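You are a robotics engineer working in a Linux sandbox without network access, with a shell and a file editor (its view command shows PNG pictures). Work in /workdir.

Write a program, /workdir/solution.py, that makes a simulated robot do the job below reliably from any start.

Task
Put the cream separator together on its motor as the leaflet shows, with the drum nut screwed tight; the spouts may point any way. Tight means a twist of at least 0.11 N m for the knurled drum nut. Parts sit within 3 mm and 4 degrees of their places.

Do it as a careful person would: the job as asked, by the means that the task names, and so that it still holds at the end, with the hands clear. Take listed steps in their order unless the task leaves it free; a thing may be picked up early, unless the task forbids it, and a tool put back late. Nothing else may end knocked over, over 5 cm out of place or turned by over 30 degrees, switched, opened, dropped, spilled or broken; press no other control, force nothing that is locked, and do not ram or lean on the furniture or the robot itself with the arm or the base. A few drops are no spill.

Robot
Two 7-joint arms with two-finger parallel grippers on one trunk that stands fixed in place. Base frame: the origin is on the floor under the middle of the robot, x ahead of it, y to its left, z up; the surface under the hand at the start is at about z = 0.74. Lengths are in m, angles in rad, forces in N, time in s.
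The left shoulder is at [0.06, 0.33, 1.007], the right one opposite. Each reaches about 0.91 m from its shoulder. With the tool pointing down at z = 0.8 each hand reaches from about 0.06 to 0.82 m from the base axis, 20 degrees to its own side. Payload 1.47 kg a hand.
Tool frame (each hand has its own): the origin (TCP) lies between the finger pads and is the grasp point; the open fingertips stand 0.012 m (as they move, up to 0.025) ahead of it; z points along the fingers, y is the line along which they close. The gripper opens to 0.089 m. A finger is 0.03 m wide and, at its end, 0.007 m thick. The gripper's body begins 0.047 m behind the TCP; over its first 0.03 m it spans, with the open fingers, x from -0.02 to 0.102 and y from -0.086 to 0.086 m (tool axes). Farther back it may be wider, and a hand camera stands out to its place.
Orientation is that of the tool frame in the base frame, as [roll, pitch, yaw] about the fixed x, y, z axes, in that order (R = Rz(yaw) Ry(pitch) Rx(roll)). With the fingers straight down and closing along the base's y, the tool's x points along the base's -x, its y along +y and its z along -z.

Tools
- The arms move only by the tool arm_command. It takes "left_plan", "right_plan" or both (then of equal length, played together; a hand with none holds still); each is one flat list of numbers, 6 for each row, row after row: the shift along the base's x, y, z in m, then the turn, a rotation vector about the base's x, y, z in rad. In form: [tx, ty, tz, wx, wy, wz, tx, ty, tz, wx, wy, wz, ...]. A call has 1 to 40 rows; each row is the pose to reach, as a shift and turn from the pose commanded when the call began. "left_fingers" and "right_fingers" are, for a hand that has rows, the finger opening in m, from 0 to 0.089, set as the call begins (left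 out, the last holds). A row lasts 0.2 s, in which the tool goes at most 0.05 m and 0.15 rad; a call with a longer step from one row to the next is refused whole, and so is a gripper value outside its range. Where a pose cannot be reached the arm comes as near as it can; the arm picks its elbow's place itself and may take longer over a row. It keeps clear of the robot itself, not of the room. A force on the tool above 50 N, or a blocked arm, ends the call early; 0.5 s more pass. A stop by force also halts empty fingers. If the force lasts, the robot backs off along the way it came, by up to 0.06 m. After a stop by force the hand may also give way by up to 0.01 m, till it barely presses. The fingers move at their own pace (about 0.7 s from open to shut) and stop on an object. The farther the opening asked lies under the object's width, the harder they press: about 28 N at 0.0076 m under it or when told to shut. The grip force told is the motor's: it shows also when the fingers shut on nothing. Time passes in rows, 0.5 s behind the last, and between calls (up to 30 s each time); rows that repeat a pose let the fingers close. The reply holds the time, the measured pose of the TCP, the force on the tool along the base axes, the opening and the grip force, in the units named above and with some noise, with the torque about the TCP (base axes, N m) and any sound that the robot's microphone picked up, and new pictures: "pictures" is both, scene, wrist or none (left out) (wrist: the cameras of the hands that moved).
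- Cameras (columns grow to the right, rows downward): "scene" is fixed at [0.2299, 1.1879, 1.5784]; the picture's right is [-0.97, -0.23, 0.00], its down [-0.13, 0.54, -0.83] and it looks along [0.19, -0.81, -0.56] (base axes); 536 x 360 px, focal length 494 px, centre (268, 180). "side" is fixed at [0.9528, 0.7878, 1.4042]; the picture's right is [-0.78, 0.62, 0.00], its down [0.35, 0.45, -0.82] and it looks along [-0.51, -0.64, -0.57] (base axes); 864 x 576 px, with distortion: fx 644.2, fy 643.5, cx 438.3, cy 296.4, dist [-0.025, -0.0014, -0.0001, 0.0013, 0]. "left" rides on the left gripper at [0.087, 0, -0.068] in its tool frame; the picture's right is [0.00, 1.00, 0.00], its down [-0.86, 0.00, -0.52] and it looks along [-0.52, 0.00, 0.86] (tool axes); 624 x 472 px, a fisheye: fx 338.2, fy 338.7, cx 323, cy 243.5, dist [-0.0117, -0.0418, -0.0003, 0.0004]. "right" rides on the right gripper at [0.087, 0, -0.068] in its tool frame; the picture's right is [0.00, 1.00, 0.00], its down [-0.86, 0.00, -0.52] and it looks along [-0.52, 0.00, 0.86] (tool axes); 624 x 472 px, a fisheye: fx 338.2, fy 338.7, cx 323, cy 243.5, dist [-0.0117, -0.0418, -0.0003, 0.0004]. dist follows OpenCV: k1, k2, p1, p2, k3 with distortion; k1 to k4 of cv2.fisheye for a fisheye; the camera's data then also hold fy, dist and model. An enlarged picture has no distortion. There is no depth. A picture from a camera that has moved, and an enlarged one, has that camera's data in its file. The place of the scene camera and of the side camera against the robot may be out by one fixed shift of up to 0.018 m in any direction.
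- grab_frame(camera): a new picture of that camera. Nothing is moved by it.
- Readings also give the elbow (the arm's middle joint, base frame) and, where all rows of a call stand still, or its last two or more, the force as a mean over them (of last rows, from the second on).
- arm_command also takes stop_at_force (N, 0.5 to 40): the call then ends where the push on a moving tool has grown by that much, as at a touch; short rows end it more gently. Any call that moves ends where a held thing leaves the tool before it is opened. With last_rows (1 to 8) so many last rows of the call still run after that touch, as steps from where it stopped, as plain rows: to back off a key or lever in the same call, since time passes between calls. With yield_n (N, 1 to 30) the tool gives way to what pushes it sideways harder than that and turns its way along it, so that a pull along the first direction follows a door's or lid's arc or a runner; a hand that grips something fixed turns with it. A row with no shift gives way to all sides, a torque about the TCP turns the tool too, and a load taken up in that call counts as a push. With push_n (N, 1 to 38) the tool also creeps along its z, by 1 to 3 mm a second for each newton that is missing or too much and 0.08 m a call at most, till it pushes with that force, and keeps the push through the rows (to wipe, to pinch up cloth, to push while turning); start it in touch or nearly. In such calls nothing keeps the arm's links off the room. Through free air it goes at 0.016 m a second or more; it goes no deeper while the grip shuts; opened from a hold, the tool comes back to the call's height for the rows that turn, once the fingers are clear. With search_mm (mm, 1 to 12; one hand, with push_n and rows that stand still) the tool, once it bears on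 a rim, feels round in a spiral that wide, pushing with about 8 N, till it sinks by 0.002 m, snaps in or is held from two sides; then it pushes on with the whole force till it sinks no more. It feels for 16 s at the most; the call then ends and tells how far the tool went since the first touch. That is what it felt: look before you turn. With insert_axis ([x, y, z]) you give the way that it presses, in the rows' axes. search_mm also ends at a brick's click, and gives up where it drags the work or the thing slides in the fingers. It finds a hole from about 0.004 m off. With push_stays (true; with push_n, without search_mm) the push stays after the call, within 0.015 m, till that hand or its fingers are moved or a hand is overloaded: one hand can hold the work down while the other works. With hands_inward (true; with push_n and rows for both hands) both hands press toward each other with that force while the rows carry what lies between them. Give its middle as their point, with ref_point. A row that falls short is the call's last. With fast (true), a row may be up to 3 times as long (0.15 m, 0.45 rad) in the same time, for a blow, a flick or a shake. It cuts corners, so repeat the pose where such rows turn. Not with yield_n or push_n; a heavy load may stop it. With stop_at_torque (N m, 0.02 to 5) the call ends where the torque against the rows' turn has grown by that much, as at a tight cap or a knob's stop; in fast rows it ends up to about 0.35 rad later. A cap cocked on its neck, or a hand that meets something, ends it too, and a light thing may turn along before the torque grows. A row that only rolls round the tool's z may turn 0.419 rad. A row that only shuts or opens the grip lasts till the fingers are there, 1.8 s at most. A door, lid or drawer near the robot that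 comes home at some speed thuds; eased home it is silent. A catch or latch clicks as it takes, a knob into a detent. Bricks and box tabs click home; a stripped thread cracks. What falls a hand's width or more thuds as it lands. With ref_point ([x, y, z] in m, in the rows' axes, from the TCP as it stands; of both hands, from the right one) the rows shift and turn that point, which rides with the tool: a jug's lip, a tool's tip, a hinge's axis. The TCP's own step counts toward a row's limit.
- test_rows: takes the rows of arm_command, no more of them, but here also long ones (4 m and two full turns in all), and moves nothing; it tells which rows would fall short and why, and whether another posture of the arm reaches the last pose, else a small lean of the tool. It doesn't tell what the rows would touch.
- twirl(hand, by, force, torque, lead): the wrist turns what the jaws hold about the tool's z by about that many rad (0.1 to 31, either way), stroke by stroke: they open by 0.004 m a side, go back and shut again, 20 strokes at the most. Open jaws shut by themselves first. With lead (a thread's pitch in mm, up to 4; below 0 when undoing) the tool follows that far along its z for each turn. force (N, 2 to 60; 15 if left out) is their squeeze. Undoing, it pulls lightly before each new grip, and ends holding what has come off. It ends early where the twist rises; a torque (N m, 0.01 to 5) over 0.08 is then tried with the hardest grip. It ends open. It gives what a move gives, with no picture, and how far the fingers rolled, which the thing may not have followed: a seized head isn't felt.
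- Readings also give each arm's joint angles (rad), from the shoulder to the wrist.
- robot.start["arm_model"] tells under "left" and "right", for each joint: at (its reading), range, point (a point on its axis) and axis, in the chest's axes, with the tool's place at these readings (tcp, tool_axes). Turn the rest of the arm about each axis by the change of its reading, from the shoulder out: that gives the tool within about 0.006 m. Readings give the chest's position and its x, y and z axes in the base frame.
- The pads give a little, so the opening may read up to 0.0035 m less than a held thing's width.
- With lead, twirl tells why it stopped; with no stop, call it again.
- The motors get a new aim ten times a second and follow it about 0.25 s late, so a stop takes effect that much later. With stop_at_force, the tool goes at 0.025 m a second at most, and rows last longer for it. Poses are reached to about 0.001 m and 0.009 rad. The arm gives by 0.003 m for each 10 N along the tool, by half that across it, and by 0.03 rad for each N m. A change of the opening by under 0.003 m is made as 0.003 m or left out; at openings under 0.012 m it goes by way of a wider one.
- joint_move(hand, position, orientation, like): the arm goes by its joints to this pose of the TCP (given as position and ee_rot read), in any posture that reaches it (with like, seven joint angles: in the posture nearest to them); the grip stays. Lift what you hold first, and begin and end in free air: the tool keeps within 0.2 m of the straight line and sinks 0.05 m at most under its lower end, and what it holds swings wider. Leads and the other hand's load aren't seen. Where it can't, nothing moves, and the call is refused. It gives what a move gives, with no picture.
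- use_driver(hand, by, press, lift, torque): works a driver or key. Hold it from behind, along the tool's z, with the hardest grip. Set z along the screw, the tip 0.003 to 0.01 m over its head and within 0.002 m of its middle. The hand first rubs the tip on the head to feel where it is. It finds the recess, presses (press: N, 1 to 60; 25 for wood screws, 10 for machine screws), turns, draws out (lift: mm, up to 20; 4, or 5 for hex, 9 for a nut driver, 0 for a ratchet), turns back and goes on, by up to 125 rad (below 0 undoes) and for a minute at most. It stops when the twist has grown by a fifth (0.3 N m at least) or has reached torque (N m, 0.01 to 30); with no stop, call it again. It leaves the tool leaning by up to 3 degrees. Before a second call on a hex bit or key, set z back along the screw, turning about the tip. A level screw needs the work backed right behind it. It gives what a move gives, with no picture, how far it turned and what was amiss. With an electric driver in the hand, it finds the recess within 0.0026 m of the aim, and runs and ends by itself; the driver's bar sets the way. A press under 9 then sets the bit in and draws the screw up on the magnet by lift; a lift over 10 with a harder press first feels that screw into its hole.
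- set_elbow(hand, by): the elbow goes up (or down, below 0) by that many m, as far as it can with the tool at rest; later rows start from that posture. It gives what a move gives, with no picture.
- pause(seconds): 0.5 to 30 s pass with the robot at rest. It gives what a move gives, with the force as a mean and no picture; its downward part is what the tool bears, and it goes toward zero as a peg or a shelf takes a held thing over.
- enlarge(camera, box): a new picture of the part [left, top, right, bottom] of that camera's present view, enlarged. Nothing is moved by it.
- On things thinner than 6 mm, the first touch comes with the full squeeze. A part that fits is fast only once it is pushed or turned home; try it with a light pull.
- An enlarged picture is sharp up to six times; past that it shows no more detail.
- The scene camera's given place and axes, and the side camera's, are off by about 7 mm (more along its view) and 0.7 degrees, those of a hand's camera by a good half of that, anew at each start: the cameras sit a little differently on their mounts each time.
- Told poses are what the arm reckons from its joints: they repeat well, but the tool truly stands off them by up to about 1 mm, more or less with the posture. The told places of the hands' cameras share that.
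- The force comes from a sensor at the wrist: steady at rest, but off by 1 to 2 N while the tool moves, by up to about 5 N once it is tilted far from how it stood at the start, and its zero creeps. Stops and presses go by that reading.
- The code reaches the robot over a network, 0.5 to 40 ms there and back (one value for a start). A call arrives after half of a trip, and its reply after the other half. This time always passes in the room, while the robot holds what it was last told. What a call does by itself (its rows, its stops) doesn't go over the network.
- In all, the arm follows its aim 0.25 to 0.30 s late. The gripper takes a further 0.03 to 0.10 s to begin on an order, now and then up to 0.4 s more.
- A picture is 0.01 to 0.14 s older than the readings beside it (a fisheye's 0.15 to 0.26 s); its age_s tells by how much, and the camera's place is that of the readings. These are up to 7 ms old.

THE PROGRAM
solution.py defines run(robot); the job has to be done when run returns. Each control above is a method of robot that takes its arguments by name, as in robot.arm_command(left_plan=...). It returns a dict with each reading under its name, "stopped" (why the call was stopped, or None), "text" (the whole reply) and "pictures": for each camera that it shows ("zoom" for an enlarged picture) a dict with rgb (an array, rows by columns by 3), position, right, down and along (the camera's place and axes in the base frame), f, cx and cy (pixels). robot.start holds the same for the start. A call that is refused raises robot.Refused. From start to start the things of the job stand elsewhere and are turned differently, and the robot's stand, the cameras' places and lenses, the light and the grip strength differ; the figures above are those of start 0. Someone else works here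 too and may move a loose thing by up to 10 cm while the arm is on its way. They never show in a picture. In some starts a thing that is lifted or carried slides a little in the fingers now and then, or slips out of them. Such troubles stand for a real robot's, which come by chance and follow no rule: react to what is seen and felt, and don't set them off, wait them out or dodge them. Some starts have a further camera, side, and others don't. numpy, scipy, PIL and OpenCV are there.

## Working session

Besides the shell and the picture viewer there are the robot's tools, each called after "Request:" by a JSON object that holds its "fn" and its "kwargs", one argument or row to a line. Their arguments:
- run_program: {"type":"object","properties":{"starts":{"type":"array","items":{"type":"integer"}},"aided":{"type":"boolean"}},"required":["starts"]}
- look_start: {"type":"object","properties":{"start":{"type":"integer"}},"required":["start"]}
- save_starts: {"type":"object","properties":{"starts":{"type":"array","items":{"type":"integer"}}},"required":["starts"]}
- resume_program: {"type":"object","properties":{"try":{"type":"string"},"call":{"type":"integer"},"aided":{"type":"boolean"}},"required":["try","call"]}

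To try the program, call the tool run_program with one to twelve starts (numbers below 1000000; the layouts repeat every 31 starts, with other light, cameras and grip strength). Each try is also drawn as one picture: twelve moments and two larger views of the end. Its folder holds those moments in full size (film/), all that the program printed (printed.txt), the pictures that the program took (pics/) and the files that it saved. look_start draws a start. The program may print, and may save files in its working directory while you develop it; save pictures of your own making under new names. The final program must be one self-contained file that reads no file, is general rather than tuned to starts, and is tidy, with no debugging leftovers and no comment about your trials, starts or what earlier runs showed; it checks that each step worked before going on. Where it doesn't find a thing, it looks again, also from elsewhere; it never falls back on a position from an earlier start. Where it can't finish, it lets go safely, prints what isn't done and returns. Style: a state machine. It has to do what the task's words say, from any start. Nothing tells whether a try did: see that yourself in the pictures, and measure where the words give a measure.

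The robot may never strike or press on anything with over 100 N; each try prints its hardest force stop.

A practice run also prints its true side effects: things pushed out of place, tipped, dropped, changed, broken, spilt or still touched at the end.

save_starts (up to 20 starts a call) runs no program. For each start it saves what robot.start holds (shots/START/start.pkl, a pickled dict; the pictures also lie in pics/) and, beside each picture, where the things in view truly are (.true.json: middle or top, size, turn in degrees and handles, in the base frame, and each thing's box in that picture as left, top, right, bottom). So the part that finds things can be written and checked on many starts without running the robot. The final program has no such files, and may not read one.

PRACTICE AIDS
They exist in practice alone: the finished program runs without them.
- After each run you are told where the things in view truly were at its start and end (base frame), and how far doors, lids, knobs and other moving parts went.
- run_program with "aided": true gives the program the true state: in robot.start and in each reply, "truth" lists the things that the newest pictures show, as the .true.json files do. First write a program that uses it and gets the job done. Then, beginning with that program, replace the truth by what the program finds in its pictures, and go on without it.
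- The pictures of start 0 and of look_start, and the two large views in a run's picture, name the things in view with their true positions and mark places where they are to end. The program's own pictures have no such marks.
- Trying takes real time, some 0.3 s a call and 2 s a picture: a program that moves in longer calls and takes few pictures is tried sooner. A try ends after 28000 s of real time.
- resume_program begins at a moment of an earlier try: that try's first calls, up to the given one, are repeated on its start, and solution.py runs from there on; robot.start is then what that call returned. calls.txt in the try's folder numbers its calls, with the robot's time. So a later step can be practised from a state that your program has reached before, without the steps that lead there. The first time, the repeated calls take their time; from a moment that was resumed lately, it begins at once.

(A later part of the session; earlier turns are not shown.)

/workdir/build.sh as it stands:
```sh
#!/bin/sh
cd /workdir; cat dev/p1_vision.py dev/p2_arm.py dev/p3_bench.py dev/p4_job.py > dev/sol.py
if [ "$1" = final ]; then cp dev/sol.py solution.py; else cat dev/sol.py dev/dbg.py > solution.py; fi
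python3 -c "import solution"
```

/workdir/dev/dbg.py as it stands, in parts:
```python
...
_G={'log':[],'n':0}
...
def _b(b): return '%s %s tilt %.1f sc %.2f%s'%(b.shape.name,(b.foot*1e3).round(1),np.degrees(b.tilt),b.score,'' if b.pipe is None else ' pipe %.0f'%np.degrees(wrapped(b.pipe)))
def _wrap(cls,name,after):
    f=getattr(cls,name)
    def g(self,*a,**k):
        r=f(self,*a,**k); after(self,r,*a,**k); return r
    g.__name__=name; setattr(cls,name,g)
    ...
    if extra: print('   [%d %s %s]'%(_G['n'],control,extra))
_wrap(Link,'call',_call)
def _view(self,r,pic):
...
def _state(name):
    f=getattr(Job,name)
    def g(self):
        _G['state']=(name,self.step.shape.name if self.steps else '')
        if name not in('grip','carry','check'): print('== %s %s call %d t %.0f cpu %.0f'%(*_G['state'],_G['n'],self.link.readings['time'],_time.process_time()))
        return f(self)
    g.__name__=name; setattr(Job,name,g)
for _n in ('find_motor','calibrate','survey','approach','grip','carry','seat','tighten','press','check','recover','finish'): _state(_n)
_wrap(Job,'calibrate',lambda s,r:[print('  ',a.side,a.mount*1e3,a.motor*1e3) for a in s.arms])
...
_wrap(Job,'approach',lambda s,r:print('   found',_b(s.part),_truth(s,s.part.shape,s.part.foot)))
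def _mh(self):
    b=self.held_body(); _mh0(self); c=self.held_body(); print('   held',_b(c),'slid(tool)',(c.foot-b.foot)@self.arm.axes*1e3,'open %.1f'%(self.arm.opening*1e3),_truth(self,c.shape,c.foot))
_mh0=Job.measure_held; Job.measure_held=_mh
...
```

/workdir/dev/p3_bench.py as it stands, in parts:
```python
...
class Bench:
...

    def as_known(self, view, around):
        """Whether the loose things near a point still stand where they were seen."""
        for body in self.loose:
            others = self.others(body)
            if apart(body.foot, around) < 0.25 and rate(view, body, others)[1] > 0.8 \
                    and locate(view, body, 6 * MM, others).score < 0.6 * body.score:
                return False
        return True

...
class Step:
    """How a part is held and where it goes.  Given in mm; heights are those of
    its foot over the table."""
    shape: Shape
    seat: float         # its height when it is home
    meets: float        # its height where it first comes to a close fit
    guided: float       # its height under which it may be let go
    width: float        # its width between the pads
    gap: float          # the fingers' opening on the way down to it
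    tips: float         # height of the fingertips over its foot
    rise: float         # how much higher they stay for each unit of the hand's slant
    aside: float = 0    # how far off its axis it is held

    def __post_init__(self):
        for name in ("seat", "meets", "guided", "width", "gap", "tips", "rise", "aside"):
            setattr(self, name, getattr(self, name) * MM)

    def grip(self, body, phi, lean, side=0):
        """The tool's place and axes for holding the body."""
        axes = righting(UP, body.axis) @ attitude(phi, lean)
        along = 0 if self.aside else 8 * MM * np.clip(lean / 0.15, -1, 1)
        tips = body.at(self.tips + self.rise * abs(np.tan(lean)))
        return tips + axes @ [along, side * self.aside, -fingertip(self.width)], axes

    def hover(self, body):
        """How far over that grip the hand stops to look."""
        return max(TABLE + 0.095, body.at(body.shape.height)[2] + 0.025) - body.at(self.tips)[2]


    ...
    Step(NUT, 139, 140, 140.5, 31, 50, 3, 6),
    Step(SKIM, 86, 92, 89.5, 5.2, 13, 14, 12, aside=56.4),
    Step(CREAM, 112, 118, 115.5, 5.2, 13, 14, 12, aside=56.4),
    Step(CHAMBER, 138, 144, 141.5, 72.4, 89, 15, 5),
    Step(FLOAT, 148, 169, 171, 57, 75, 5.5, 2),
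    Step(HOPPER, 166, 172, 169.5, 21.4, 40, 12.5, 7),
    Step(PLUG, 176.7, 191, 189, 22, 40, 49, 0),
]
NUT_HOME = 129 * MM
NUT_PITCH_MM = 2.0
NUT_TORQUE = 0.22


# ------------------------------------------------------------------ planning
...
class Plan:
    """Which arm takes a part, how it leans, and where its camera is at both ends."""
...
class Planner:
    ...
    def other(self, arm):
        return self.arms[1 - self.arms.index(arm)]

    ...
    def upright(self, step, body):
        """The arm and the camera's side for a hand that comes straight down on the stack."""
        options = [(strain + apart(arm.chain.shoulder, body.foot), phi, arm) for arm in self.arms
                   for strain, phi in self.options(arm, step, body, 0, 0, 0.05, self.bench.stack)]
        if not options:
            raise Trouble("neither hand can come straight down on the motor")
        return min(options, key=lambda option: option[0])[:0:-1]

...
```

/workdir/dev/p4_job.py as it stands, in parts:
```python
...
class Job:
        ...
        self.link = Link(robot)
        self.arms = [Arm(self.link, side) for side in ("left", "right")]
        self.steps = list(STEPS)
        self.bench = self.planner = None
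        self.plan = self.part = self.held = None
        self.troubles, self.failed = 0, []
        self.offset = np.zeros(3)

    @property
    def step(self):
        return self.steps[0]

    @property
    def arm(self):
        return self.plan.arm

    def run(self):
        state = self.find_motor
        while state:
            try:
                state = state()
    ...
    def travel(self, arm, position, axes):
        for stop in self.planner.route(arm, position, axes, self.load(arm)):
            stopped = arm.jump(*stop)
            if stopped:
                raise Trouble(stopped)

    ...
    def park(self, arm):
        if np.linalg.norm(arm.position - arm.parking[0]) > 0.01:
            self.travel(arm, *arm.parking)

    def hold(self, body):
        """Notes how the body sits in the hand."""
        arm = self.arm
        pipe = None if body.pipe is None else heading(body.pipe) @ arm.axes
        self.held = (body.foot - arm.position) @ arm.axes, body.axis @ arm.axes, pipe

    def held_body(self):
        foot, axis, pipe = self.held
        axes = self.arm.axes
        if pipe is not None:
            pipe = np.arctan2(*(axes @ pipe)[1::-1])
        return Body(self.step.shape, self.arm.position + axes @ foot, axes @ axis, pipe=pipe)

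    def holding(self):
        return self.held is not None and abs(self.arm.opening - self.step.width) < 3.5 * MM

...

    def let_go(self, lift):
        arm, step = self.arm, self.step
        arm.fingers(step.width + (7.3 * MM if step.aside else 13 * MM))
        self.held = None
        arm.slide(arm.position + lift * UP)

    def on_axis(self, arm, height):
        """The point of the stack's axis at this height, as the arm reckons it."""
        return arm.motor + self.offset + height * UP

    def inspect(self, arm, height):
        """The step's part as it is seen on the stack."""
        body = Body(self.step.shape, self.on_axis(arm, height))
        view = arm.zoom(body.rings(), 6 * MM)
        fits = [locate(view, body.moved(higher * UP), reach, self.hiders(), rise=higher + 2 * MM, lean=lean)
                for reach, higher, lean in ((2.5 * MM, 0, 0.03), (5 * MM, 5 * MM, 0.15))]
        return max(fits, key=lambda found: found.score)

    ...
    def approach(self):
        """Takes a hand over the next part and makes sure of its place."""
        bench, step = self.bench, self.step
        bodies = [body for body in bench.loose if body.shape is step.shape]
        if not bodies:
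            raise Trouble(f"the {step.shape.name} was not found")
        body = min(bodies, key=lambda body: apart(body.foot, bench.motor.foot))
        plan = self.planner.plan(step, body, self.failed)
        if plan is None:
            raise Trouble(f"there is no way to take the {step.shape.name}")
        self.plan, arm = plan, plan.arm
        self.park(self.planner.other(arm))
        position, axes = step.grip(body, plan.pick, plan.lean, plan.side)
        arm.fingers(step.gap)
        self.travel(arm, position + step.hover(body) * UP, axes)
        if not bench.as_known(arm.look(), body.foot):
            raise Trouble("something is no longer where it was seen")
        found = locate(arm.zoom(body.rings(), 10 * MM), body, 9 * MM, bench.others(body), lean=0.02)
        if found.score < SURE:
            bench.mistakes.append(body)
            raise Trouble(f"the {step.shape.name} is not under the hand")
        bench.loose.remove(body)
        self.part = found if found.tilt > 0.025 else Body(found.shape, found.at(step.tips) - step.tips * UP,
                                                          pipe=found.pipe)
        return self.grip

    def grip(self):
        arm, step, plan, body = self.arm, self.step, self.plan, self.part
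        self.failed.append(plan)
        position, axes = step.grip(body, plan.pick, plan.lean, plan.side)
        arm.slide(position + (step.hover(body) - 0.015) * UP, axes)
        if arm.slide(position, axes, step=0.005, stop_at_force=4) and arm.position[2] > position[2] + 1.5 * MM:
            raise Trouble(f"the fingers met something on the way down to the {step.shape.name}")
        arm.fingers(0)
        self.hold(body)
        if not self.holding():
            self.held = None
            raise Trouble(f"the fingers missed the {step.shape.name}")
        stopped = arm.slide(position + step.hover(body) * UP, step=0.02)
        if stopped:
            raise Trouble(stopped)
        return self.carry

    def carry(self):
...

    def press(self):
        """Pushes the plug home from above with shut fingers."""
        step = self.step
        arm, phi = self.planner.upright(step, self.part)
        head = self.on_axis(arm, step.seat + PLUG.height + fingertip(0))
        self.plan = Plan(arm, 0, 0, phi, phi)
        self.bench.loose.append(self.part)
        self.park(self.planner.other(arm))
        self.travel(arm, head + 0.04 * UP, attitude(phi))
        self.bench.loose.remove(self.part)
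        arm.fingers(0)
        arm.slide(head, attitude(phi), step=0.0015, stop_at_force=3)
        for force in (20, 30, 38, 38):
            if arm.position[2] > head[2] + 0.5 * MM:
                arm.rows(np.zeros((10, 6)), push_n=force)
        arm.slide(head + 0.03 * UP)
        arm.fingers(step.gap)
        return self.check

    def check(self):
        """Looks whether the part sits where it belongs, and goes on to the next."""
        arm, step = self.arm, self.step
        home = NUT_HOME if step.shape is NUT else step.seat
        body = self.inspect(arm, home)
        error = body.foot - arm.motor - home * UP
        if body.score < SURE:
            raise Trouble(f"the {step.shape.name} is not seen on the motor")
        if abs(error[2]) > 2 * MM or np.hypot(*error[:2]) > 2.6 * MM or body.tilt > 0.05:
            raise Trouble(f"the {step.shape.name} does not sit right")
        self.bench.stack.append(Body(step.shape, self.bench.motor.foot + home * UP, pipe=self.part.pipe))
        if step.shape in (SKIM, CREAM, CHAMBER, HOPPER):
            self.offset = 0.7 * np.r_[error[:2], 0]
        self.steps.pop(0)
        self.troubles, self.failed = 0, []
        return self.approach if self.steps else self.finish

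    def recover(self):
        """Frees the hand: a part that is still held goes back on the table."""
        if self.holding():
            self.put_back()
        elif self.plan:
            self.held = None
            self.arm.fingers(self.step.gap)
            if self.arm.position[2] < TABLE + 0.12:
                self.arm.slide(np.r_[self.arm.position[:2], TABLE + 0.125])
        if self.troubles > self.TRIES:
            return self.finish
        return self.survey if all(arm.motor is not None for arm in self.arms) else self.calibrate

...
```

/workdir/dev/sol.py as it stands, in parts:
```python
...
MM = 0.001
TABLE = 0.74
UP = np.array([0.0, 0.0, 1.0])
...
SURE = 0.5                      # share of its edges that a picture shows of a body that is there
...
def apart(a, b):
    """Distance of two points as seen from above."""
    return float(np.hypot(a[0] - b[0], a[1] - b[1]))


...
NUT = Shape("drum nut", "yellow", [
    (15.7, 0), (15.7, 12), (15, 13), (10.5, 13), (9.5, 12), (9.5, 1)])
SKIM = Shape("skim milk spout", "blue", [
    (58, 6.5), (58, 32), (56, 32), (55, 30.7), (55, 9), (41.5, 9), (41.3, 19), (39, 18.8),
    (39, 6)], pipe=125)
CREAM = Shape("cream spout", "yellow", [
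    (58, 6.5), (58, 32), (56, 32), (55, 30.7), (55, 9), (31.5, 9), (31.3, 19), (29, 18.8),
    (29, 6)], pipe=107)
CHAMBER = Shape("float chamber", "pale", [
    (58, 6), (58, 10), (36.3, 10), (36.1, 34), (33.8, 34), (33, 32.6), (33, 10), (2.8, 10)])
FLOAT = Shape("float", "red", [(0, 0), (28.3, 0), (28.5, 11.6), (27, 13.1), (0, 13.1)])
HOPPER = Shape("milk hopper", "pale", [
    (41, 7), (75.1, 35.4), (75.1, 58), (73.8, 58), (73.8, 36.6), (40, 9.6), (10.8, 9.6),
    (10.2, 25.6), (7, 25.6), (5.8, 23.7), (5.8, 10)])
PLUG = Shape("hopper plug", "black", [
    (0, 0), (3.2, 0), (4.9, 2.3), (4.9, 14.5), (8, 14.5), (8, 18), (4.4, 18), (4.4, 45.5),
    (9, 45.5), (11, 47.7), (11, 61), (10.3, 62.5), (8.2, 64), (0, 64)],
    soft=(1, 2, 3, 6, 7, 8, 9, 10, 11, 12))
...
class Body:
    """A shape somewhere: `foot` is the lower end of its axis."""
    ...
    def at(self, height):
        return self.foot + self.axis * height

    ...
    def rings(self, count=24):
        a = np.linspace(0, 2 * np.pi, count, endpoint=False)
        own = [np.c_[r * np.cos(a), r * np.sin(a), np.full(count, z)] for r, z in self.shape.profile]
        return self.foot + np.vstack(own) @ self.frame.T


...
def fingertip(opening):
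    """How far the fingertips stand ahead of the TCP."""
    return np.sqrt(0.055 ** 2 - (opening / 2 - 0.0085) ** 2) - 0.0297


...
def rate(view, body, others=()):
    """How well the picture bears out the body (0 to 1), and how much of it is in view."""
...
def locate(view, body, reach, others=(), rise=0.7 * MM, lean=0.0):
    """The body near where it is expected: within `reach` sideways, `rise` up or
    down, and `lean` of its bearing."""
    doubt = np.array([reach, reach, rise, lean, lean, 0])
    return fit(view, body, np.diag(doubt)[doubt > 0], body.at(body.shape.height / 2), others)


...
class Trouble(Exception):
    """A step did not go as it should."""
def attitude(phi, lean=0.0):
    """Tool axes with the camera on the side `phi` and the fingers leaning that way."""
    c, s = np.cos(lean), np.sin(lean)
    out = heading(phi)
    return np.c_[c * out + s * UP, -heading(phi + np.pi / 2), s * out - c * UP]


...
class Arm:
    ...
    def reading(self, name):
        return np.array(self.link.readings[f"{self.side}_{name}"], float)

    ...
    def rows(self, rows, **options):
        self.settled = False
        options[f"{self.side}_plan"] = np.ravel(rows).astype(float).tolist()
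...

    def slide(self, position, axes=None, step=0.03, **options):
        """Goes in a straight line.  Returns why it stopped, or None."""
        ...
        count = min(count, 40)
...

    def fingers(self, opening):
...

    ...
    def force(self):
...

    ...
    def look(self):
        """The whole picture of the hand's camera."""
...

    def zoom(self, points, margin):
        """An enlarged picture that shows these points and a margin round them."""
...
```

```bash
cd /workdir && python3 - <<'E'
p='dev/p3_bench.py'; s=open(p).read()
s=s.replace('''    def as_known(self, view, around):
        """Whether the loose things near a point still stand where they were seen."""
        for body in self.loose:
            others = self.others(body)
            if apart(body.foot, around) < 0.25 and rate(view, body, others)[1] > 0.8 \\
''','''    def as_known(self, view, part):
        """Whether the loose things round a part still stand where they were seen."""
        for body in self.others(part):
            others = self.others(body)
            if body in self.loose and rate(view, body, others)[1] > 0.8 \\
''')
s=s.replace('''    def grip(self, body, phi, lean, side=0):''','''    @property
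    def home(self):
        return NUT_HOME if self.shape is NUT else self.seat

    def grip(self, body, phi, lean, side=0):''')
open(p,'w').write(s)
p='dev/p4_job.py'; s=open(p).read()
s=s.replace('''        if not bench.as_known(arm.look(), body.foot):
''','''        if not bench.as_known(arm.look(), body):
''')
s=s.replace('''        arm.slide(position + (step.hover(body) - 0.015) * UP, axes)
        if arm.slide(position, axes, step=0.005, stop_at_force=4) and arm.position[2] > position[2] + 1.5 * MM:
            raise Trouble(f"the fingers met something on the way down to the {step.shape.name}")
        arm.fingers(0)
        self.hold(body)
        if not self.holding():
            self.held = None
            raise Trouble(f"the fingers missed the {step.shape.name}")
        stopped = arm.slide(position + step.hover(body) * UP, step=0.02)
        if stopped:
            raise Trouble(stopped)
        return self.carry
''','''        arm.slide(position + (step.hover(body) - 0.015) * UP, axes)
        self.close_on(body, position, axes)
        stopped = arm.slide(position + step.hover(body) * UP, step=0.02)
        if stopped:
            raise Trouble(stopped)
        return self.carry
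''')
s=s.replace('''    def let_go(self, lift):''','''    def close_on(self, body, position, axes):
        """Lowers the open fingers round the body, and shuts them if it is still there."""
        arm, name = self.arm, body.shape.name
        if arm.slide(position, axes, step=0.005, stop_at_force=4) and arm.position[2] > position[2] + 1.5 * MM:
            raise Trouble(f"the fingers met something on the way down to the {name}")
        seen = locate(arm.zoom(body.rings(), 6 * MM), body, 3 * MM, self.bench.others(body), lean=0.01)
        if seen.score < SURE:
            raise Trouble(f"the {name} is no longer between the fingers")
        arm.fingers(0)
        self.hold(body)
        if not self.holding():
            raise Trouble(f"the fingers missed the {name}")

    def come_over(self):
        """Takes a hand straight over the part on the stack, and the other out of the way."""
        arm, phi = self.planner.upright(self.step, self.part)
        self.plan = Plan(arm, 0, 0, phi, phi)
        self.bench.loose.append(self.part)
        try:
            self.park(self.planner.other(arm))
            top = max(self.bench.top, self.part.at(self.part.shape.height)[2])
            self.travel(arm, self.on_axis(arm, top + 0.05 - TABLE), attitude(phi))
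        finally:
            self.bench.loose.remove(self.part)

    def again(self, state, why):
        """Counts a step that has to be done once more."""
        self.troubles += 1
        if self.troubles > self.TRIES:
            raise Trouble(why)
        print(why)
        return state

    def let_go(self, lift):''')
a=s.index("    def press(self):"); b=s.index("    def recover(self):")
s=s[:a]+'''    def press(self):
        """Pushes the plug home with shut fingers, in short steps that keep the hand on the axis."""
        self.come_over()
        arm, step = self.arm, self.step
        head = arm.motor + (step.seat + PLUG.height + fingertip(0)) * UP
        arm.fingers(0)
        arm.slide(head + 0.022 * UP)
        idle = arm.force()
        arm.slide(head, step=0.0015, stop_at_force=3)
        for _ in range(20):
            short = PLUG_FORCE - (arm.reading("force") - idle)[2]
            if short < 2:
                break
            arm.rows([*(head - arm.position)[:2], -min(short * 0.25, 2.5) * MM, 0, 0, 0])
        for _ in range(8):
            if (arm.reading("force") - idle)[2] > 4:
                arm.rows([*(head - arm.position)[:2], 3 * MM, 0, 0, 0])
        arm.slide(head + 0.03 * UP)
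        arm.fingers(step.gap)
        return self.check

    def check(self):
        """Looks whether the part sits where it belongs, and goes on to the next."""
        arm, step, name = self.arm, self.step, self.step.shape.name
        body = self.inspect(arm, step.home)
        if body.score < SURE:
            raise Trouble(f"the {name} is not seen on the motor")
        body.pipe, self.part = self.part.pipe, body
        error = body.foot - arm.motor - step.home * UP
        if abs(error[2]) > 2 * MM or body.tilt > 0.05:
            return self.again({NUT: self.tighten, PLUG: self.press}.get(step.shape, self.regrip),
                              f"the {name} is not down on its seat")
        if np.hypot(*error[:2]) > step.play:
            return self.again(self.centre, f"the {name} sits off the axis")
        self.bench.stack.append(Body(step.shape, self.bench.motor.foot + step.home * UP, pipe=body.pipe))
        if step.shape in (SKIM, CREAM, CHAMBER, HOPPER):
            self.offset = 0.5 * np.r_[error[:2], 0]
        self.steps.pop(0)
        self.troubles, self.failed = 0, []
        return self.approach if self.steps else self.finish

    def take_from_stack(self):
        arm, plan = self.arm, self.plan
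        position, axes = self.step.grip(self.part, plan.place, plan.lean, plan.side)
        arm.fingers(self.step.gap)
        arm.slide(np.r_[position[:2], arm.position[2]], axes)
        self.close_on(self.part, position, axes)

    def regrip(self):
        """Takes a part that sits askew in the fingers again, to seat it anew."""
        self.take_from_stack()
        self.arm.slide(self.arm.position + 0.01 * UP, step=0.005)
        return self.seat

    def centre(self):
        """Shifts a part that is down on its seat to the middle of its play."""
        if self.step.shape is FLOAT:
            return self.nudge
        arm = self.arm
        self.take_from_stack()
        arm.slide(arm.position + np.r_[(arm.motor - self.part.foot)[:2], 0], step=MM)
        self.let_go(0.045)
        return self.check

    def nudge(self):
        """Drags the float, which no open finger reaches in its cup, under the shut fingertips."""
        error = np.r_[(self.part.foot - self.arm.motor)[:2], 0]
        self.come_over()
        arm = self.arm
        top = arm.motor + error + (self.step.seat + FLOAT.height + fingertip(0)) * UP
        arm.fingers(0)
        arm.slide(top + 0.015 * UP)
        arm.slide(top - 2 * MM * UP, step=MM, stop_at_force=1.5)
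        arm.slide(arm.position - error, step=MM)
        arm.slide(top + 0.04 * UP)
        arm.fingers(self.step.gap)
        return self.check

'''+s[b:]
open(p,'w').write(s)
p='dev/p3_bench.py'; s=open(p).read()
s=s.replace('''    aside: float = 0    # how far off its axis it is held
''','''    aside: float = 0    # how far off its axis it is held
    play: float = 2.5   # how far off the motor's axis it may be left
''').replace('"rise", "aside"):','"rise", "aside", "play"):')
s=s.replace("aside=56.4),","aside=56.4, play=1.7),").replace("72.4, 89, 15, 5)","72.4, 89, 15, 5, play=1.7)").replace("75, 5.5, 2)","75, 5.5, 2, play=1.9)").replace("12.5, 7)","12.5, 7, play=1.7)").replace("40, 49, 0)","40, 49, 0, play=1.5)")
s=s.replace("NUT_TORQUE = 0.22\n","NUT_TORQUE = 0.22\nPLUG_FORCE = 40\n")
open(p,'w').write(s)
p='dev/dbg.py'; s=open(p).read()
s=s.replace("'press','check','recover','finish'): _state(_n)","'press','check','recover','finish','regrip','centre','nudge'): _state(_n)")
s=s.replace("_wrap(Link,'call',_call)","""    if _G.get('state',[''])[0] in('press','centre','nudge') and control=='arm_command':
        h='left' if 'left_plan' in k else 'right'; print('     %d'%_G['n'],np.array(r[h+'_position'])*1e3,r[h+'_force'],r[h+'_moment'])
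_wrap(Link,'call',_call)""")
s=s.replace("def _mh(self):\n    b=self.held_body(); _mh0(self); c=self.held_body(); print('   held',_b(c),","def _mh(self):\n    b=self.held_body(); _mh0(self); c=self.held_body(); c.score=_G['sc']; print('   held',_b(c),")
s=s.replace("def _mh(self):","_wrap(Job,'hold',lambda s,r,b:_G.update(sc=b.score))\n_loc0=locate\ndef locate(view,body,reach,*a,**k):\n    r=_loc0(view,body,reach,*a,**k)\n    if _G.get('state',[''])[0] in('grip','regrip','centre') or reach==9*MM: print('     locate sc %.2f'%r.score,(r.foot-body.foot)*1e3,'tilt %.1f'%np.degrees(r.tilt))\n    return r\ndef _mh(self):")
open(p,'w').write(s)
E
./build.sh && python3 -m pyflakes dev/sol.py 2>&1 | head
```

```text
python3.13: No module named pyflakes
```

Request:
{"fn": "run_program", "kwargs": {
  "starts": [4,9,14,7],
  "aided": true
}}

```text
start 4: the program ran to its end; ended at 682 s after 419 calls; force stops 0; side effects: none; picture: runs/013_start4/film.png
truly, at the start (base frame, m): drum base middle [0.466, 0.21, 0.778], turned 107.0 degrees; drum cone middle [0.487, 0.431, 0.752], turned 176.0 degrees; drum cone middle [0.364, 0.329, 0.752], turned -102.0 degrees; drum cone middle [0.379, 0.023, 0.752], turned 117.0 degrees; drum hood middle [0.725, 0.143, 0.768], turned 145.0 degrees; skim milk spout middle [0.669, 0.371, 0.756], turned -150.0 degrees; cream spout middle [0.355, -0.111, 0.756], turned -168.0 degrees; float chamber middle [0.419, -0.3, 0.757], turned -29.0 degrees; float middle [0.581, 0.216, 0.746], turned 169.0 degrees; milk hopper middle [0.6, -0.233, 0.769], turned -9.0 degrees; hopper plug middle [0.646, -0.012, 0.772], turned 166.0 degrees; knurled drum nut middle [0.317, 0.406, 0.746], turned 105.0 degrees
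truly, at the end (base frame, m): drum base middle [0.535, 0.075, 0.842], turned 75.0 degrees; drum cone middle [0.535, 0.075, 0.846], turned 113.0 degrees; drum cone middle [0.536, 0.075, 0.836], turned -151.0 degrees; drum cone middle [0.536, 0.076, 0.826], turned 112.0 degrees; drum hood middle [0.536, 0.076, 0.84], turned 111.0 degrees; skim milk spout middle [0.503, 0.066, 0.842], turned -165.0 degrees; cream spout middle [0.513, 0.068, 0.868], turned -163.0 degrees; float chamber middle [0.535, 0.076, 0.895], turned 6.0 degrees; float middle [0.533, 0.075, 0.894], turned 71.0 degrees; milk hopper middle [0.535, 0.076, 0.935], turned 21.0 degrees; hopper plug middle [0.536, 0.076, 0.949], turned 161.0 degrees; knurled drum nut middle [0.535, 0.075, 0.875], turned 43.0 degrees
hopper plug call 380 t 644 cpu 53
     383 [ 536.4   75.3 1042.2] [-0.1, -0.6, -0.5] [0.09, -0.01, 0.01]
     384 [ 536.1   75.5 1026.7] [0.1, -0.7, -0.7] [0.1, 0.02, 0.01]
     386 [ 536.4   75.3 1016.6] [0.0, -0.6, 0.0] [0.08, 0.03, 0.01]
     387 [ 536.7   75.1 1016.7] [-0.1, -0.7, 2.6] [0.11, 0.06, 0.01]
     388 [ 536.1   75.2 1016.6] [-0.5, -0.6, 5.8] [0.13, 0.06, 0.01]
     389 [ 536.6   75.4 1016.5] [-1.0, -0.6, 8.3] [0.12, 0.08, 0.01]
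     390 [ 536.2   75.  1013.1] [-0.8, -0.7, 9.0] [0.15, 0.02, 0.01]
     391 [ 536.3   75.6 1012.1] [-0.3, -1.6, 10.0] [0.13, 0.06, 0.01]
     392 [ 536.3   75.4 1012.1] [-1.2, 0.1, 12.9] [0.13, 0.06, 0.0]
     393 [ 536.1   75.1 1011.2] [-2.0, -0.3, 15.6] [0.19, 0.14, 0.01]
     394 [ 536.5   75.4 1009.1] [-2.0, 0.1, 15.7] [0.14, 0.11, 0.01]
     395 [ 536.6   75.4 1007. ] [-1.5, -0.2, 15.8] [0.14, 0.15, 0.01]
     396 [ 536.5   75.4 1004.8] [-1.5, -0.4, 16.3] [0.14, 0.12, 0.01]
     397 [ 536.2   75.  1004.7] [-1.8, 0.3, 20.0] [0.17, 0.14, 0.0]
     398 [ 536.2   75.  1004.7] [-2.7, -0.2, 22.9] [0.12, 0.22, 0.04]
     399 [ 536.4   74.7 1004.9] [-4.2, 0.0, 26.8] [0.2, 0.24, 0.03]
     400 [ 536.3   74.6 1004.9] [-4.4, -0.2, 29.5] [0.18, 0.28, 0.05]
     401 [ 536.3   74.7 1004.9] [-6.3, -1.0, 33.6] [0.2, 0.33, 0.08]
     402 [ 536.3   74.7 1004.9] [-5.7, -2.1, 34.5] [0.16, 0.31, 0.1]
     403 [ 536.3   74.7 1004.9] [-6.0, -2.0, 35.7] [0.19, 0.35, 0.08]
     404 [ 536.3   74.8 1004.9] [-5.2, -2.9, 36.8] [0.13, 0.32, 0.08]
     405 [ 536.3   74.9 1004.9] [-4.2, -4.3, 37.4] [0.1, 0.28, 0.1]
     406 [ 536.3   74.9 1004.9] [-4.5, -4.2, 38.9] [0.13, 0.33, 0.09]
     407 [ 536.2   75.  1004.9] [-1.6, -6.9, 34.0] [0.08, 0.19, 0.09]
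     408 [ 535.9   75.4 1005. ] [-2.1, -7.0, 30.6] [0.03, 0.2, 0.05]
     409 [ 536.    75.6 1005. ] [-1.5, -6.8, 26.6] [0.03, 0.21, 0.03]
     410 [ 536.    76.  1004.9] [-0.5, -7.1, 22.6] [-0.03, 0.14, -0.01]
     411 [ 536.    76.3 1004.9] [0.0, -6.8, 18.5] [-0.02, 0.09, -0.01]
     412 [ 536.    76.5 1004.9] [0.4, -4.4, 15.2] [-0.04, 0.01, -0.05]
     413 [ 536.    76.5 1004.9] [0.8, -4.0, 11.5] [-0.02, -0.02, -0.02]
     414 [ 536.    76.7 1005. ] [0.9, -3.1, 7.9] [-0.01, -0.01, -0.01]
     415 [ 534.9   77.6 1028. ] [0.2, -0.7, -1.0] [0.1, 0.03, 0.0]
     416 [ 535.    77.5 1028.2] [0.0, -0.8, -0.9] [0.12, 0.0, 0.0]
   seen hopper plug [536.8  76.  916.3] tilt 0.9 sc 0.90 err [ 0.6   0.57 -0.41] true [536.  76.] foot 916 tilt 1 yaw 161.0
== finish  call 418 t 679 cpu 53
END t 682 cpu 53

start 9: the program ran to its end; ended at 676 s after 414 calls; force stops 0; side effects: none; picture: runs/013_start9/film.png
truly, at the start (base frame, m): drum base middle [0.335, 0.08, 0.778], turned -38.0 degrees; drum cone middle [0.337, 0.283, 0.752], turned 23.0 degrees; drum cone middle [0.425, 0.417, 0.752], turned -144.0 degrees; drum cone middle [0.629, 0.091, 0.752], turned -93.0 degrees; drum hood middle [0.455, 0.228, 0.768], turned -54.0 degrees; skim milk spout middle [0.592, 0.407, 0.756], turned 61.0 degrees; cream spout middle [0.284, -0.156, 0.756], turned -126.0 degrees; float chamber middle [0.343, -0.439, 0.757], turned 179.0 degrees; float middle [0.466, -0.125, 0.746], turned -93.0 degrees; milk hopper middle [0.53, -0.267, 0.769], turned -108.0 degrees; hopper plug middle [0.547, 0.101, 0.772], turned 83.0 degrees; knurled drum nut middle [0.622, 0.207, 0.746], turned -7.0 degrees; round block middle [0.585, -0.13, 0.75], turned -90.0 degrees
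truly, at the end (base frame, m): drum base middle [0.486, 0.025, 0.842], turned -43.0 degrees; drum cone middle [0.486, 0.025, 0.836], turned -12.0 degrees; drum cone middle [0.486, 0.026, 0.846], turned 156.0 degrees; drum cone middle [0.486, 0.025, 0.826], turned -135.0 degrees; drum hood middle [0.486, 0.026, 0.84], turned -82.0 degrees; skim milk spout middle [0.518, 0.016, 0.842], turned -14.0 degrees; cream spout middle [0.462, 0.024, 0.868], turned -177.0 degrees; float chamber middle [0.487, 0.026, 0.895], turned -121.0 degrees; float middle [0.487, 0.026, 0.894], turned -25.0 degrees; milk hopper middle [0.485, 0.026, 0.935], turned -75.0 degrees; hopper plug middle [0.486, 0.027, 0.949], turned 72.0 degrees; knurled drum nut middle [0.486, 0.025, 0.875], turned -42.0 degrees; round block middle [0.585, -0.13, 0.75], turned -90.0 degrees
     379 [ 486.    24.1 1009.9] [-0.8, -0.6, 17.6] [0.08, 0.17, 0.0]
     380 [ 485.5   24.6 1005.1] [-1.3, -1.0, 14.7] [0.0, 0.15, -0.01]
     381 [ 486.1   24.  1004.9] [-2.8, 0.0, 18.2] [0.03, 0.22, 0.02]
     382 [ 486.1   24.  1004.9] [-2.8, -1.5, 20.6] [0.02, 0.22, 0.06]
     383 [ 486.1   24.  1004.9] [-4.4, -0.6, 24.8] [0.11, 0.25, 0.04]
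     384 [ 486.1   24.  1004.9] [-3.7, -1.3, 26.7] [0.04, 0.25, 0.06]
     385 [ 486.1   24.  1004.9] [-5.5, -0.4, 31.2] [0.13, 0.28, 0.06]
     386 [ 486.2   23.9 1004.8] [-7.8, 0.2, 34.4] [0.14, 0.37, 0.07]
     387 [ 486.2   23.9 1004.8] [-7.1, -1.0, 35.4] [0.15, 0.38, 0.09]
     388 [ 486.2   24.  1004.8] [-6.2, -2.0, 36.1] [0.1, 0.35, 0.09]
     389 [ 486.2   24.  1004.8] [-7.0, -1.7, 37.6] [0.11, 0.33, 0.09]
     390 [ 486.1   24.2 1004.8] [-6.3, -2.7, 38.8] [0.1, 0.34, 0.07]
     391 [ 485.6   24.7 1004.9] [-5.4, -3.1, 34.9] [0.05, 0.36, 0.0]
     392 [ 485.6   24.9 1004.9] [-5.4, -3.6, 30.7] [-0.03, 0.35, 0.01]
     393 [ 485.7   24.9 1004.9] [-5.2, -3.5, 26.9] [0.0, 0.31, -0.02]
     394 [ 485.8   24.8 1004.9] [-5.5, -2.6, 23.3] [-0.02, 0.28, -0.03]
     395 [ 485.9   24.9 1004.9] [-3.7, -4.1, 19.0] [-0.03, 0.24, -0.02]
     396 [ 485.9   25.1 1005. ] [-2.6, -4.7, 14.8] [-0.08, 0.18, -0.03]
     397 [ 486.4   26.  1004.6] [-2.1, -3.1, 11.5] [-0.11, 0.16, -0.01]
     398 [ 486.3   26.1 1004.6] [-1.0, -1.1, 7.9] [-0.06, 0.1, -0.01]
     399 [ 486.3   26.5 1029.3] [0.0, -0.3, -0.5] [0.04, 0.0, 0.0]
     400 [ 486.3   26.5 1029.3] [0.4, -0.3, -0.8] [0.05, 0.07, 0.0]
   seen hopper plug [487.8  25.6 916.7] tilt 2.8 sc 0.89 err [1.69 1.06 0.04] true [488.  27.] foot 916 tilt 3 yaw 72.0
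the hopper plug sits off the axis
== centre hopper plug call 402 t 663 cpu 50
     403 [ 486.3   26.5 1029.3] [0.2, -0.1, -0.6] [0.02, 0.04, 0.0]
     404 [ 490.7   28.4 1029.6] [0.1, -0.5, -0.3] [0.06, 0.03, -0.01]
     405 [489.2  29.1 991. ] [0.1, -0.2, -0.1] [0.04, 0.03, 0.0]
     locate sc 0.92 [-0.48  0.04 -0.05] tilt 2.8
     408 [489.3  29.1 991.1] [-0.2, -0.5, -0.5] [0.06, -0.02, 0.0]
     409 [487.5  28.1 991.1] [0.3, -0.3, -0.6] [0.13, -0.06, 0.0]
   let go at hopper plug [486.   24.6 916.7] tilt 2.8 sc 0.00 seat 917
     410 [487.5  28.1 991.1] [0.1, -0.3, -0.5] [0.05, 0.02, 0.0]
     411 [ 487.7   28.  1034.9] [-0.3, -0.5, -0.9] [0.07, -0.03, 0.0]
   seen hopper plug [486.   24.8 916.6] tilt 2.8 sc 0.91 err [-0.16  0.33 -0.06] true [486.  27.] foot 916 tilt 3 yaw 72.0
== finish  call 413 t 674 cpu 50
END t 676 cpu 50

start 14: the program ran to its end; ended at 688 s after 417 calls; force stops 1, the hardest at 50 N; side effects: none; picture: runs/013_start14/film.png
truly, at the start (base frame, m): drum base middle [0.54, 0.529, 0.778], turned -110.0 degrees; drum cone middle [0.81, 0.137, 0.752], turned -6.0 degrees; drum cone middle [0.474, 0.396, 0.752], turned -88.0 degrees; drum cone middle [0.746, 0.238, 0.752], turned 20.0 degrees; drum hood middle [0.805, 0.007, 0.768], turned -77.0 degrees; skim milk spout middle [0.757, 0.37, 0.756], turned -176.0 degrees; cream spout middle [0.484, -0.024, 0.756], turned 114.0 degrees; float chamber middle [0.483, -0.225, 0.757], turned -165.0 degrees; float middle [0.628, -0.099, 0.746], turned -122.0 degrees; milk hopper middle [0.683, -0.259, 0.769], turned 109.0 degrees; hopper plug middle [0.541, 0.142, 0.772], turned -58.0 degrees; knurled drum nut middle [0.654, 0.483, 0.746], turned -99.0 degrees
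truly, at the end (base frame, m): drum base middle [0.635, 0.076, 0.842], turned 177.0 degrees; drum cone middle [0.636, 0.076, 0.826], turned -43.0 degrees; drum cone middle [0.636, 0.075, 0.846], turned -148.0 degrees; drum cone middle [0.636, 0.075, 0.836], turned -24.0 degrees; drum hood middle [0.636, 0.076, 0.84], turned -100.0 degrees; skim milk spout middle [0.645, 0.107, 0.842], turned 71.0 degrees; cream spout middle [0.656, 0.084, 0.868], turned 19.0 degrees; float chamber middle [0.634, 0.076, 0.895], turned -125.0 degrees; float middle [0.637, 0.075, 0.894], turned -105.0 degrees; milk hopper middle [0.636, 0.075, 0.935], turned 143.0 degrees; hopper plug middle [0.635, 0.074, 0.949], turned -32.0 degrees; knurled drum nut middle [0.635, 0.076, 0.875], turned -155.0 degrees
rdest at 50 N']]
     397 [ 636.2   74.7 1005.4] [2.3, 1.8, 23.1] [0.18, -0.03, -0.02]
   [398 arm_command ['stops so far: 1, the hardest at 50 N']]
     398 [ 636.1   74.6 1005.4] [3.2, 1.3, 19.5] [0.16, -0.08, -0.02]
   [399 arm_command ['stops so far: 1, the hardest at 50 N']]
     399 [ 636.    74.6 1005.5] [3.4, 0.3, 15.9] [0.1, -0.13, 0.02]
   [400 arm_command ['stops so far: 1, the hardest at 50 N']]
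     400 [ 636.1   74.6 1005.5] [2.6, 0.9, 12.4] [0.09, -0.14, 0.01]
   [401 arm_command ['stops so far: 1, the hardest at 50 N']]
     401 [ 635.7   74.5 1005.5] [3.0, 0.5, 8.9] [0.05, -0.18, 0.01]
   [402 arm_command ['stops so far: 1, the hardest at 50 N']]
     402 [ 633.1   73.7 1024.5] [0.0, -0.3, -1.2] [0.08, -0.01, 0.0]
   [403 arm_command ['stops so far: 1, the hardest at 50 N']]
     403 [ 633.5   73.5 1025.9] [-0.3, 0.2, 0.0] [0.0, -0.04, 0.0]
   [404 pause ['stops so far: 1, the hardest at 50 N']]
   seen hopper plug [633.4  74.5 916.1] tilt 1.1 sc 0.89 err [-2.96 -0.04 -0.58] true [632.  75.] foot 916 tilt 1 yaw -32.0
the hopper plug sits off the axis
== centre hopper plug call 405 t 674 cpu 52
   [406 arm_command ['stops so far: 1, the hardest at 50 N']]
     406 [ 633.5   73.5 1025.9] [-0.4, 0.1, 0.0] [0.01, -0.06, 0.0]
   [407 arm_command ['stops so far: 1, the hardest at 50 N']]
     407 [ 631.9   74.8 1026.2] [-0.2, 0.1, -0.5] [0.03, -0.05, 0.0]
   [408 arm_command ['stops so far: 1, the hardest at 50 N']]
     408 [631.7  74.2 990.1] [-0.2, -0.1, -0.8] [0.05, -0.02, 0.0]
   [409 pause ['stops so far: 1, the hardest at 50 N']]
     locate sc 0.88 [ 0.1  -0.17  0.44] tilt 1.2
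   [411 arm_command ['stops so far: 1, the hardest at 50 N']]
     411 [631.9  74.1 990.4] [-0.1, -0.1, -0.8] [0.01, 0.0, 0.0]
   [412 arm_command ['stops so far: 1, the hardest at 50 N']]
     412 [634.8  74.2 990.2] [-1.1, -0.2, -0.6] [0.04, -0.03, 0.0]
   let go at hopper plug [636.3  74.7 915.9] tilt 1.1 sc 0.00 seat 917
   [413 arm_command ['stops so far: 1, the hardest at 50 N']]
     413 [634.8  74.2 990.2] [-0.3, 0.0, -0.7] [0.04, -0.05, 0.0]
   [414 arm_command ['stops so far: 1, the hardest at 50 N']]
     414 [ 634.7   74.2 1034.8] [-0.2, 0.0, -0.8] [0.03, -0.02, 0.0]
   [415 pause ['stops so far: 1, the hardest at 50 N']]
   seen hopper plug [636.2  74.4 916.1] tilt 1.0 sc 0.87 err [-0.17 -0.14 -0.6 ] true [635.  74.] foot 916 tilt 1 yaw -32.0
== finish  call 416 t 685 cpu 53
   [417 joint_move ['stops so far: 1, the hardest at 50 N']]
END t 688 cpu 53

start 7: the program ran to its end; ended at 775 s after 488 calls; force stops 0; side effects: none; picture: runs/013_start7/film.png
truly, at the start (base frame, m): drum base middle [0.421, 0.098, 0.778], turned -73.0 degrees; drum cone middle [0.525, 0.449, 0.752], turned 108.0 degrees; drum cone middle [0.513, 0.622, 0.752], turned 118.0 degrees; drum cone middle [0.602, 0.285, 0.752], turned 153.0 degrees; drum hood middle [0.764, 0.214, 0.768], turned 87.0 degrees; skim milk spout middle [0.702, 0.499, 0.756], turned 51.0 degrees; cream spout middle [0.452, -0.106, 0.756], turned -106.0 degrees; float chamber middle [0.54, -0.318, 0.757], turned 148.0 degrees; float middle [0.61, -0.033, 0.746], turned -101.0 degrees; milk hopper middle [0.724, -0.177, 0.769], turned -4.0 degrees; hopper plug middle [0.48, 0.19, 0.772], turned -16.0 degrees; knurled drum nut middle [0.414, 0.197, 0.746], turned 142.0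 degrees; round block middle [0.685, -0.03, 0.75], turned -90.0 degrees
truly, at the end (base frame, m): drum base middle [0.585, 0.125, 0.842], turned -82.0 degrees; drum cone middle [0.586, 0.125, 0.836], turned 52.0 degrees; drum cone middle [0.585, 0.125, 0.846], turned 43.0 degrees; drum cone middle [0.586, 0.125, 0.826], turned 116.0 degrees; drum hood middle [0.586, 0.126, 0.84], turned 56.0 degrees; skim milk spout middle [0.617, 0.134, 0.842], turned 16.0 degrees; cream spout middle [0.565, 0.112, 0.868], turned -148.0 degrees; float chamber middle [0.585, 0.125, 0.895], turned -173.0 degrees; float middle [0.584, 0.125, 0.894], turned -89.0 degrees; milk hopper middle [0.585, 0.126, 0.935], turned -11.0 degrees; hopper plug middle [0.586, 0.125, 0.949], turned 49.0 degrees; knurled drum nut middle [0.585, 0.125, 0.875], turned 93.0 degrees
 14.9] [0.07, 0.12, 0.0]
     453 [ 586.9  125.7 1006.5] [-1.6, 1.0, 15.2] [0.1, 0.14, 0.0]
     454 [ 586.7  125.8 1005.2] [-1.9, 1.6, 18.2] [0.1, 0.17, -0.01]
     455 [ 586.8  125.8 1005.1] [-3.7, 2.2, 21.2] [0.13, 0.25, -0.01]
     456 [ 586.8  125.8 1005.1] [-3.4, 3.0, 24.0] [0.16, 0.26, -0.05]
     457 [ 586.8  125.8 1005.1] [-5.0, 3.6, 28.1] [0.2, 0.32, -0.03]
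     458 [ 586.7  125.9 1005.1] [-4.7, 3.1, 30.2] [0.15, 0.3, -0.03]
     459 [ 586.8  125.8 1005.1] [-7.6, 4.7, 34.6] [0.21, 0.41, -0.04]
     460 [ 586.9  125.7 1005.1] [-8.3, 5.1, 36.1] [0.2, 0.46, -0.04]
     461 [ 586.9  125.8 1005.1] [-7.5, 3.9, 36.9] [0.24, 0.43, -0.01]
     462 [ 586.9  125.7 1005.1] [-6.7, 4.8, 37.9] [0.22, 0.41, -0.05]
     463 [ 586.9  125.7 1005.1] [-6.7, 4.7, 38.0] [0.22, 0.39, -0.04]
     464 [ 587.   125.6 1005.1] [-7.1, 4.9, 39.2] [0.24, 0.44, -0.05]
     465 [ 587.   125.6 1005.2] [-5.4, 4.2, 35.4] [0.21, 0.38, -0.03]
     466 [ 587.   125.6 1005.2] [-2.4, 2.3, 30.7] [0.17, 0.24, -0.02]
     467 [ 587.1  125.6 1005.2] [-0.5, 1.6, 26.5] [0.12, 0.16, -0.02]
     468 [ 587.   125.6 1005.2] [2.8, 1.4, 22.2] [0.1, 0.11, -0.05]
     469 [ 586.4  125.7 1005.2] [4.7, -0.3, 17.7] [0.06, -0.03, 0.01]
     470 [ 586.2  125.7 1005.2] [4.2, -0.5, 14.4] [0.08, -0.02, 0.02]
     471 [ 585.8  125.6 1005.4] [3.5, 0.1, 11.3] [0.09, -0.09, 0.01]
     472 [ 585.3  125.9 1005.1] [1.6, 0.2, 7.9] [0.0, -0.08, 0.02]
     473 [ 585.2  125.6 1029.4] [-0.2, 0.0, 0.1] [0.03, -0.06, 0.0]
     474 [ 585.3  125.6 1029.6] [0.2, 0.0, 0.0] [0.02, 0.0, 0.0]
   seen hopper plug [585.2 124.9 916.3] tilt 0.2 sc 0.87 err [-1.49 -0.81 -0.41] true [584. 124.] foot 916 tilt 0 yaw 49.0
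the hopper plug sits off the axis
== centre hopper plug call 476 t 762 cpu 65
     477 [ 585.3  125.6 1029.6] [0.0, -0.1, -0.1] [0.04, -0.03, 0.0]
     478 [ 584.5  124.9 1029.5] [0.1, 0.0, 0.1] [0.02, 0.0, 0.0]
     479 [585.5 124.4 990.2] [0.2, 0.1, 0.2] [0.01, 0.0, 0.0]
     locate sc 0.89 [-0.23  0.08  0.12] tilt 0.3
     482 [585.6 124.4 990.4] [0.4, 0.0, 0.3] [0.06, -0.01, -0.01]
     483 [587.3 125.6 990.6] [-0.4, -0.8, 0.2] [0.09, -0.03, 0.01]
   let go at hopper plug [586.8 126.1 916.5] tilt 0.2 sc 0.00 seat 917
     484 [587.3 125.6 990.6] [0.0, 0.0, 0.0] [0.03, -0.02, 0.0]
     485 [ 587.2  125.5 1035.1] [0.1, 0.1, -0.4] [0.0, -0.02, 0.02]
   seen hopper plug [586.5 126.5 916. ] tilt 0.2 sc 0.85 err [-0.28  0.75 -0.71] true [586. 125.] foot 916 tilt 0 yaw 49.0
== finish  call 487 t 773 cpu 66
END t 775 cpu 66
```

```bash
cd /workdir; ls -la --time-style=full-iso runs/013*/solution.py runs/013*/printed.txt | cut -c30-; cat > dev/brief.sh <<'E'
#!/bin/sh
# prints the notable lines of a try
grep -v "stops so far\|^     [0-9]\|^   held\|^   let go\|^   seen\|^   found\|^   plan\|^== seat\|^== approach\|locate sc\|tilt 0.0 sc\|fingers rolled\|sides" "$@"
E
chmod +x dev/brief.sh; for s in 4 9 14 7; do echo "#### $s"; dev/brief.sh runs/013_start$s/printed.txt; done
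```

```text
5 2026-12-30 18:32:03.606364187 +0000 runs/013_start14/printed.txt
7 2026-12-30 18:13:15.313745430 +0000 runs/013_start14/solution.py
8 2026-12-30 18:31:37.883711369 +0000 runs/013_start4/printed.txt
7 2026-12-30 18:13:14.228002434 +0000 runs/013_start4/solution.py
3 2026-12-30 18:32:59.510827573 +0000 runs/013_start7/printed.txt
7 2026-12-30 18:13:14.727443071 +0000 runs/013_start7/solution.py
0 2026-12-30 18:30:37.891293809 +0000 runs/013_start9/printed.txt
7 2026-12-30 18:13:15.023022502 +0000 runs/013_start9/solution.py
#### 4
== find_motor drum base call 0 t 0 cpu 0
== calibrate drum base call 0 t 0 cpu 2
   left [ 1.5   0.98  0.02 -3.62  4.71  1.91] [536.18  75.43 740.  ]
   right [-3.95 -0.37 -3.64  7.39 -1.03 -5.38] [534.22  75.72 740.  ]
== survey drum base call 34 t 51 cpu 6
== tighten drum nut call 185 t 267 cpu 37
   [208 twirl stopped: the twist at the wrist rose to the torque asked for]
the float sits off the axis
== centre float call 305 t 554 cpu 44
== nudge float call 305 t 554 cpu 44
approach: the milk hopper is not under the hand
== recover milk hopper call 320 t 573 cpu 45
== survey milk hopper call 321 t 575 cpu 45
== press hopper plug call 380 t 644 cpu 53
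== finish  call 418 t 679 cpu 53
END t 682 cpu 53
#### 9
== find_motor drum base call 0 t 0 cpu 0
== calibrate drum base call 0 t 0 cpu 2
   left [-1.93 -0.12  1.08 -0.57  2.71 -1.32] [486.11  24.51 740.  ]
   right [ 0.58  1.73 -8.89  1.96  1.62  6.06] [484.75  26.18 740.  ]
== survey drum base call 34 t 52 cpu 6
== tighten drum nut call 188 t 276 cpu 39
   [211 twirl stopped: the twist at the wrist rose to the torque asked for]
the float sits off the axis
== centre float call 309 t 562 cpu 46
== nudge float call 309 t 562 cpu 46
== press hopper plug call 364 t 630 cpu 49
the hopper plug sits off the axis
== centre hopper plug call 402 t 663 cpu 50
== finish  call 413 t 674 cpu 50
END t 676 cpu 50
#### 14
== find_motor drum base call 0 t 0 cpu 0
== calibrate drum base call 0 t 0 cpu 2
   left [-1.91 -0.94 -5.93 -5.63 -3.12 -6.57] [636.39  74.58 740.  ]
   right [ 0.97  1.29  1.32  1.27  1.49 11.16] [634.51  76.17 740.  ]
== survey drum base call 34 t 52 cpu 6
== tighten drum nut call 187 t 276 cpu 39
   [210 twirl stopped: the twist at the wrist rose to the torque asked for]
   [307 arm_command stopped: stopped in row 8 (left hand): the force on the tool passed its limit at 50 N (the readings are from after the stop); the commanded pose is now the mea]
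the float sits off the axis
== centre float call 311 t 563 cpu 47
== nudge float call 311 t 563 cpu 47
== press hopper plug call 367 t 638 cpu 51
the hopper plug sits off the axis
== centre hopper plug call 405 t 674 cpu 52
== finish  call 416 t 685 cpu 53
END t 688 cpu 53
#### 7
== find_motor drum base call 0 t 0 cpu 0
== calibrate drum base call 0 t 0 cpu 2
   left [ 0.77  1.13  1.31 -3.32  0.11  1.04] [586.73 125.72 740.  ]
   right [-2.73 -0.41 -2.59  1.09 -2.04 -0.6 ] [584.36 124.3  740.  ]
== survey drum base call 34 t 53 cpu 6
== tighten drum nut call 187 t 274 cpu 39
   [210 twirl stopped: the twist at the wrist rose to the torque asked for]
   [319 arm_command stopped: stopped in row 5 (right hand): the held thing left the tool; the commanded pose is now the measured one]
grip: stopped in row 5 (right hand): the held thing left the tool; the commanded pose is now the measured one
== recover milk hopper call 319 t 578 cpu 47
== survey milk hopper call 321 t 581 cpu 47
carry: the left arm finds no clear way
== recover hopper plug call 369 t 640 cpu 54
== survey hopper plug call 374 t 648 cpu 54
carry: the left arm finds no clear way
== recover hopper plug call 399 t 678 cpu 59
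== survey hopper plug call 404 t 687 cpu 59
== press hopper plug call 439 t 730 cpu 65
the hopper plug sits off the axis
== centre hopper plug call 476 t 762 cpu 65
== finish  call 487 t 773 cpu 66
END t 775 cpu 66
```

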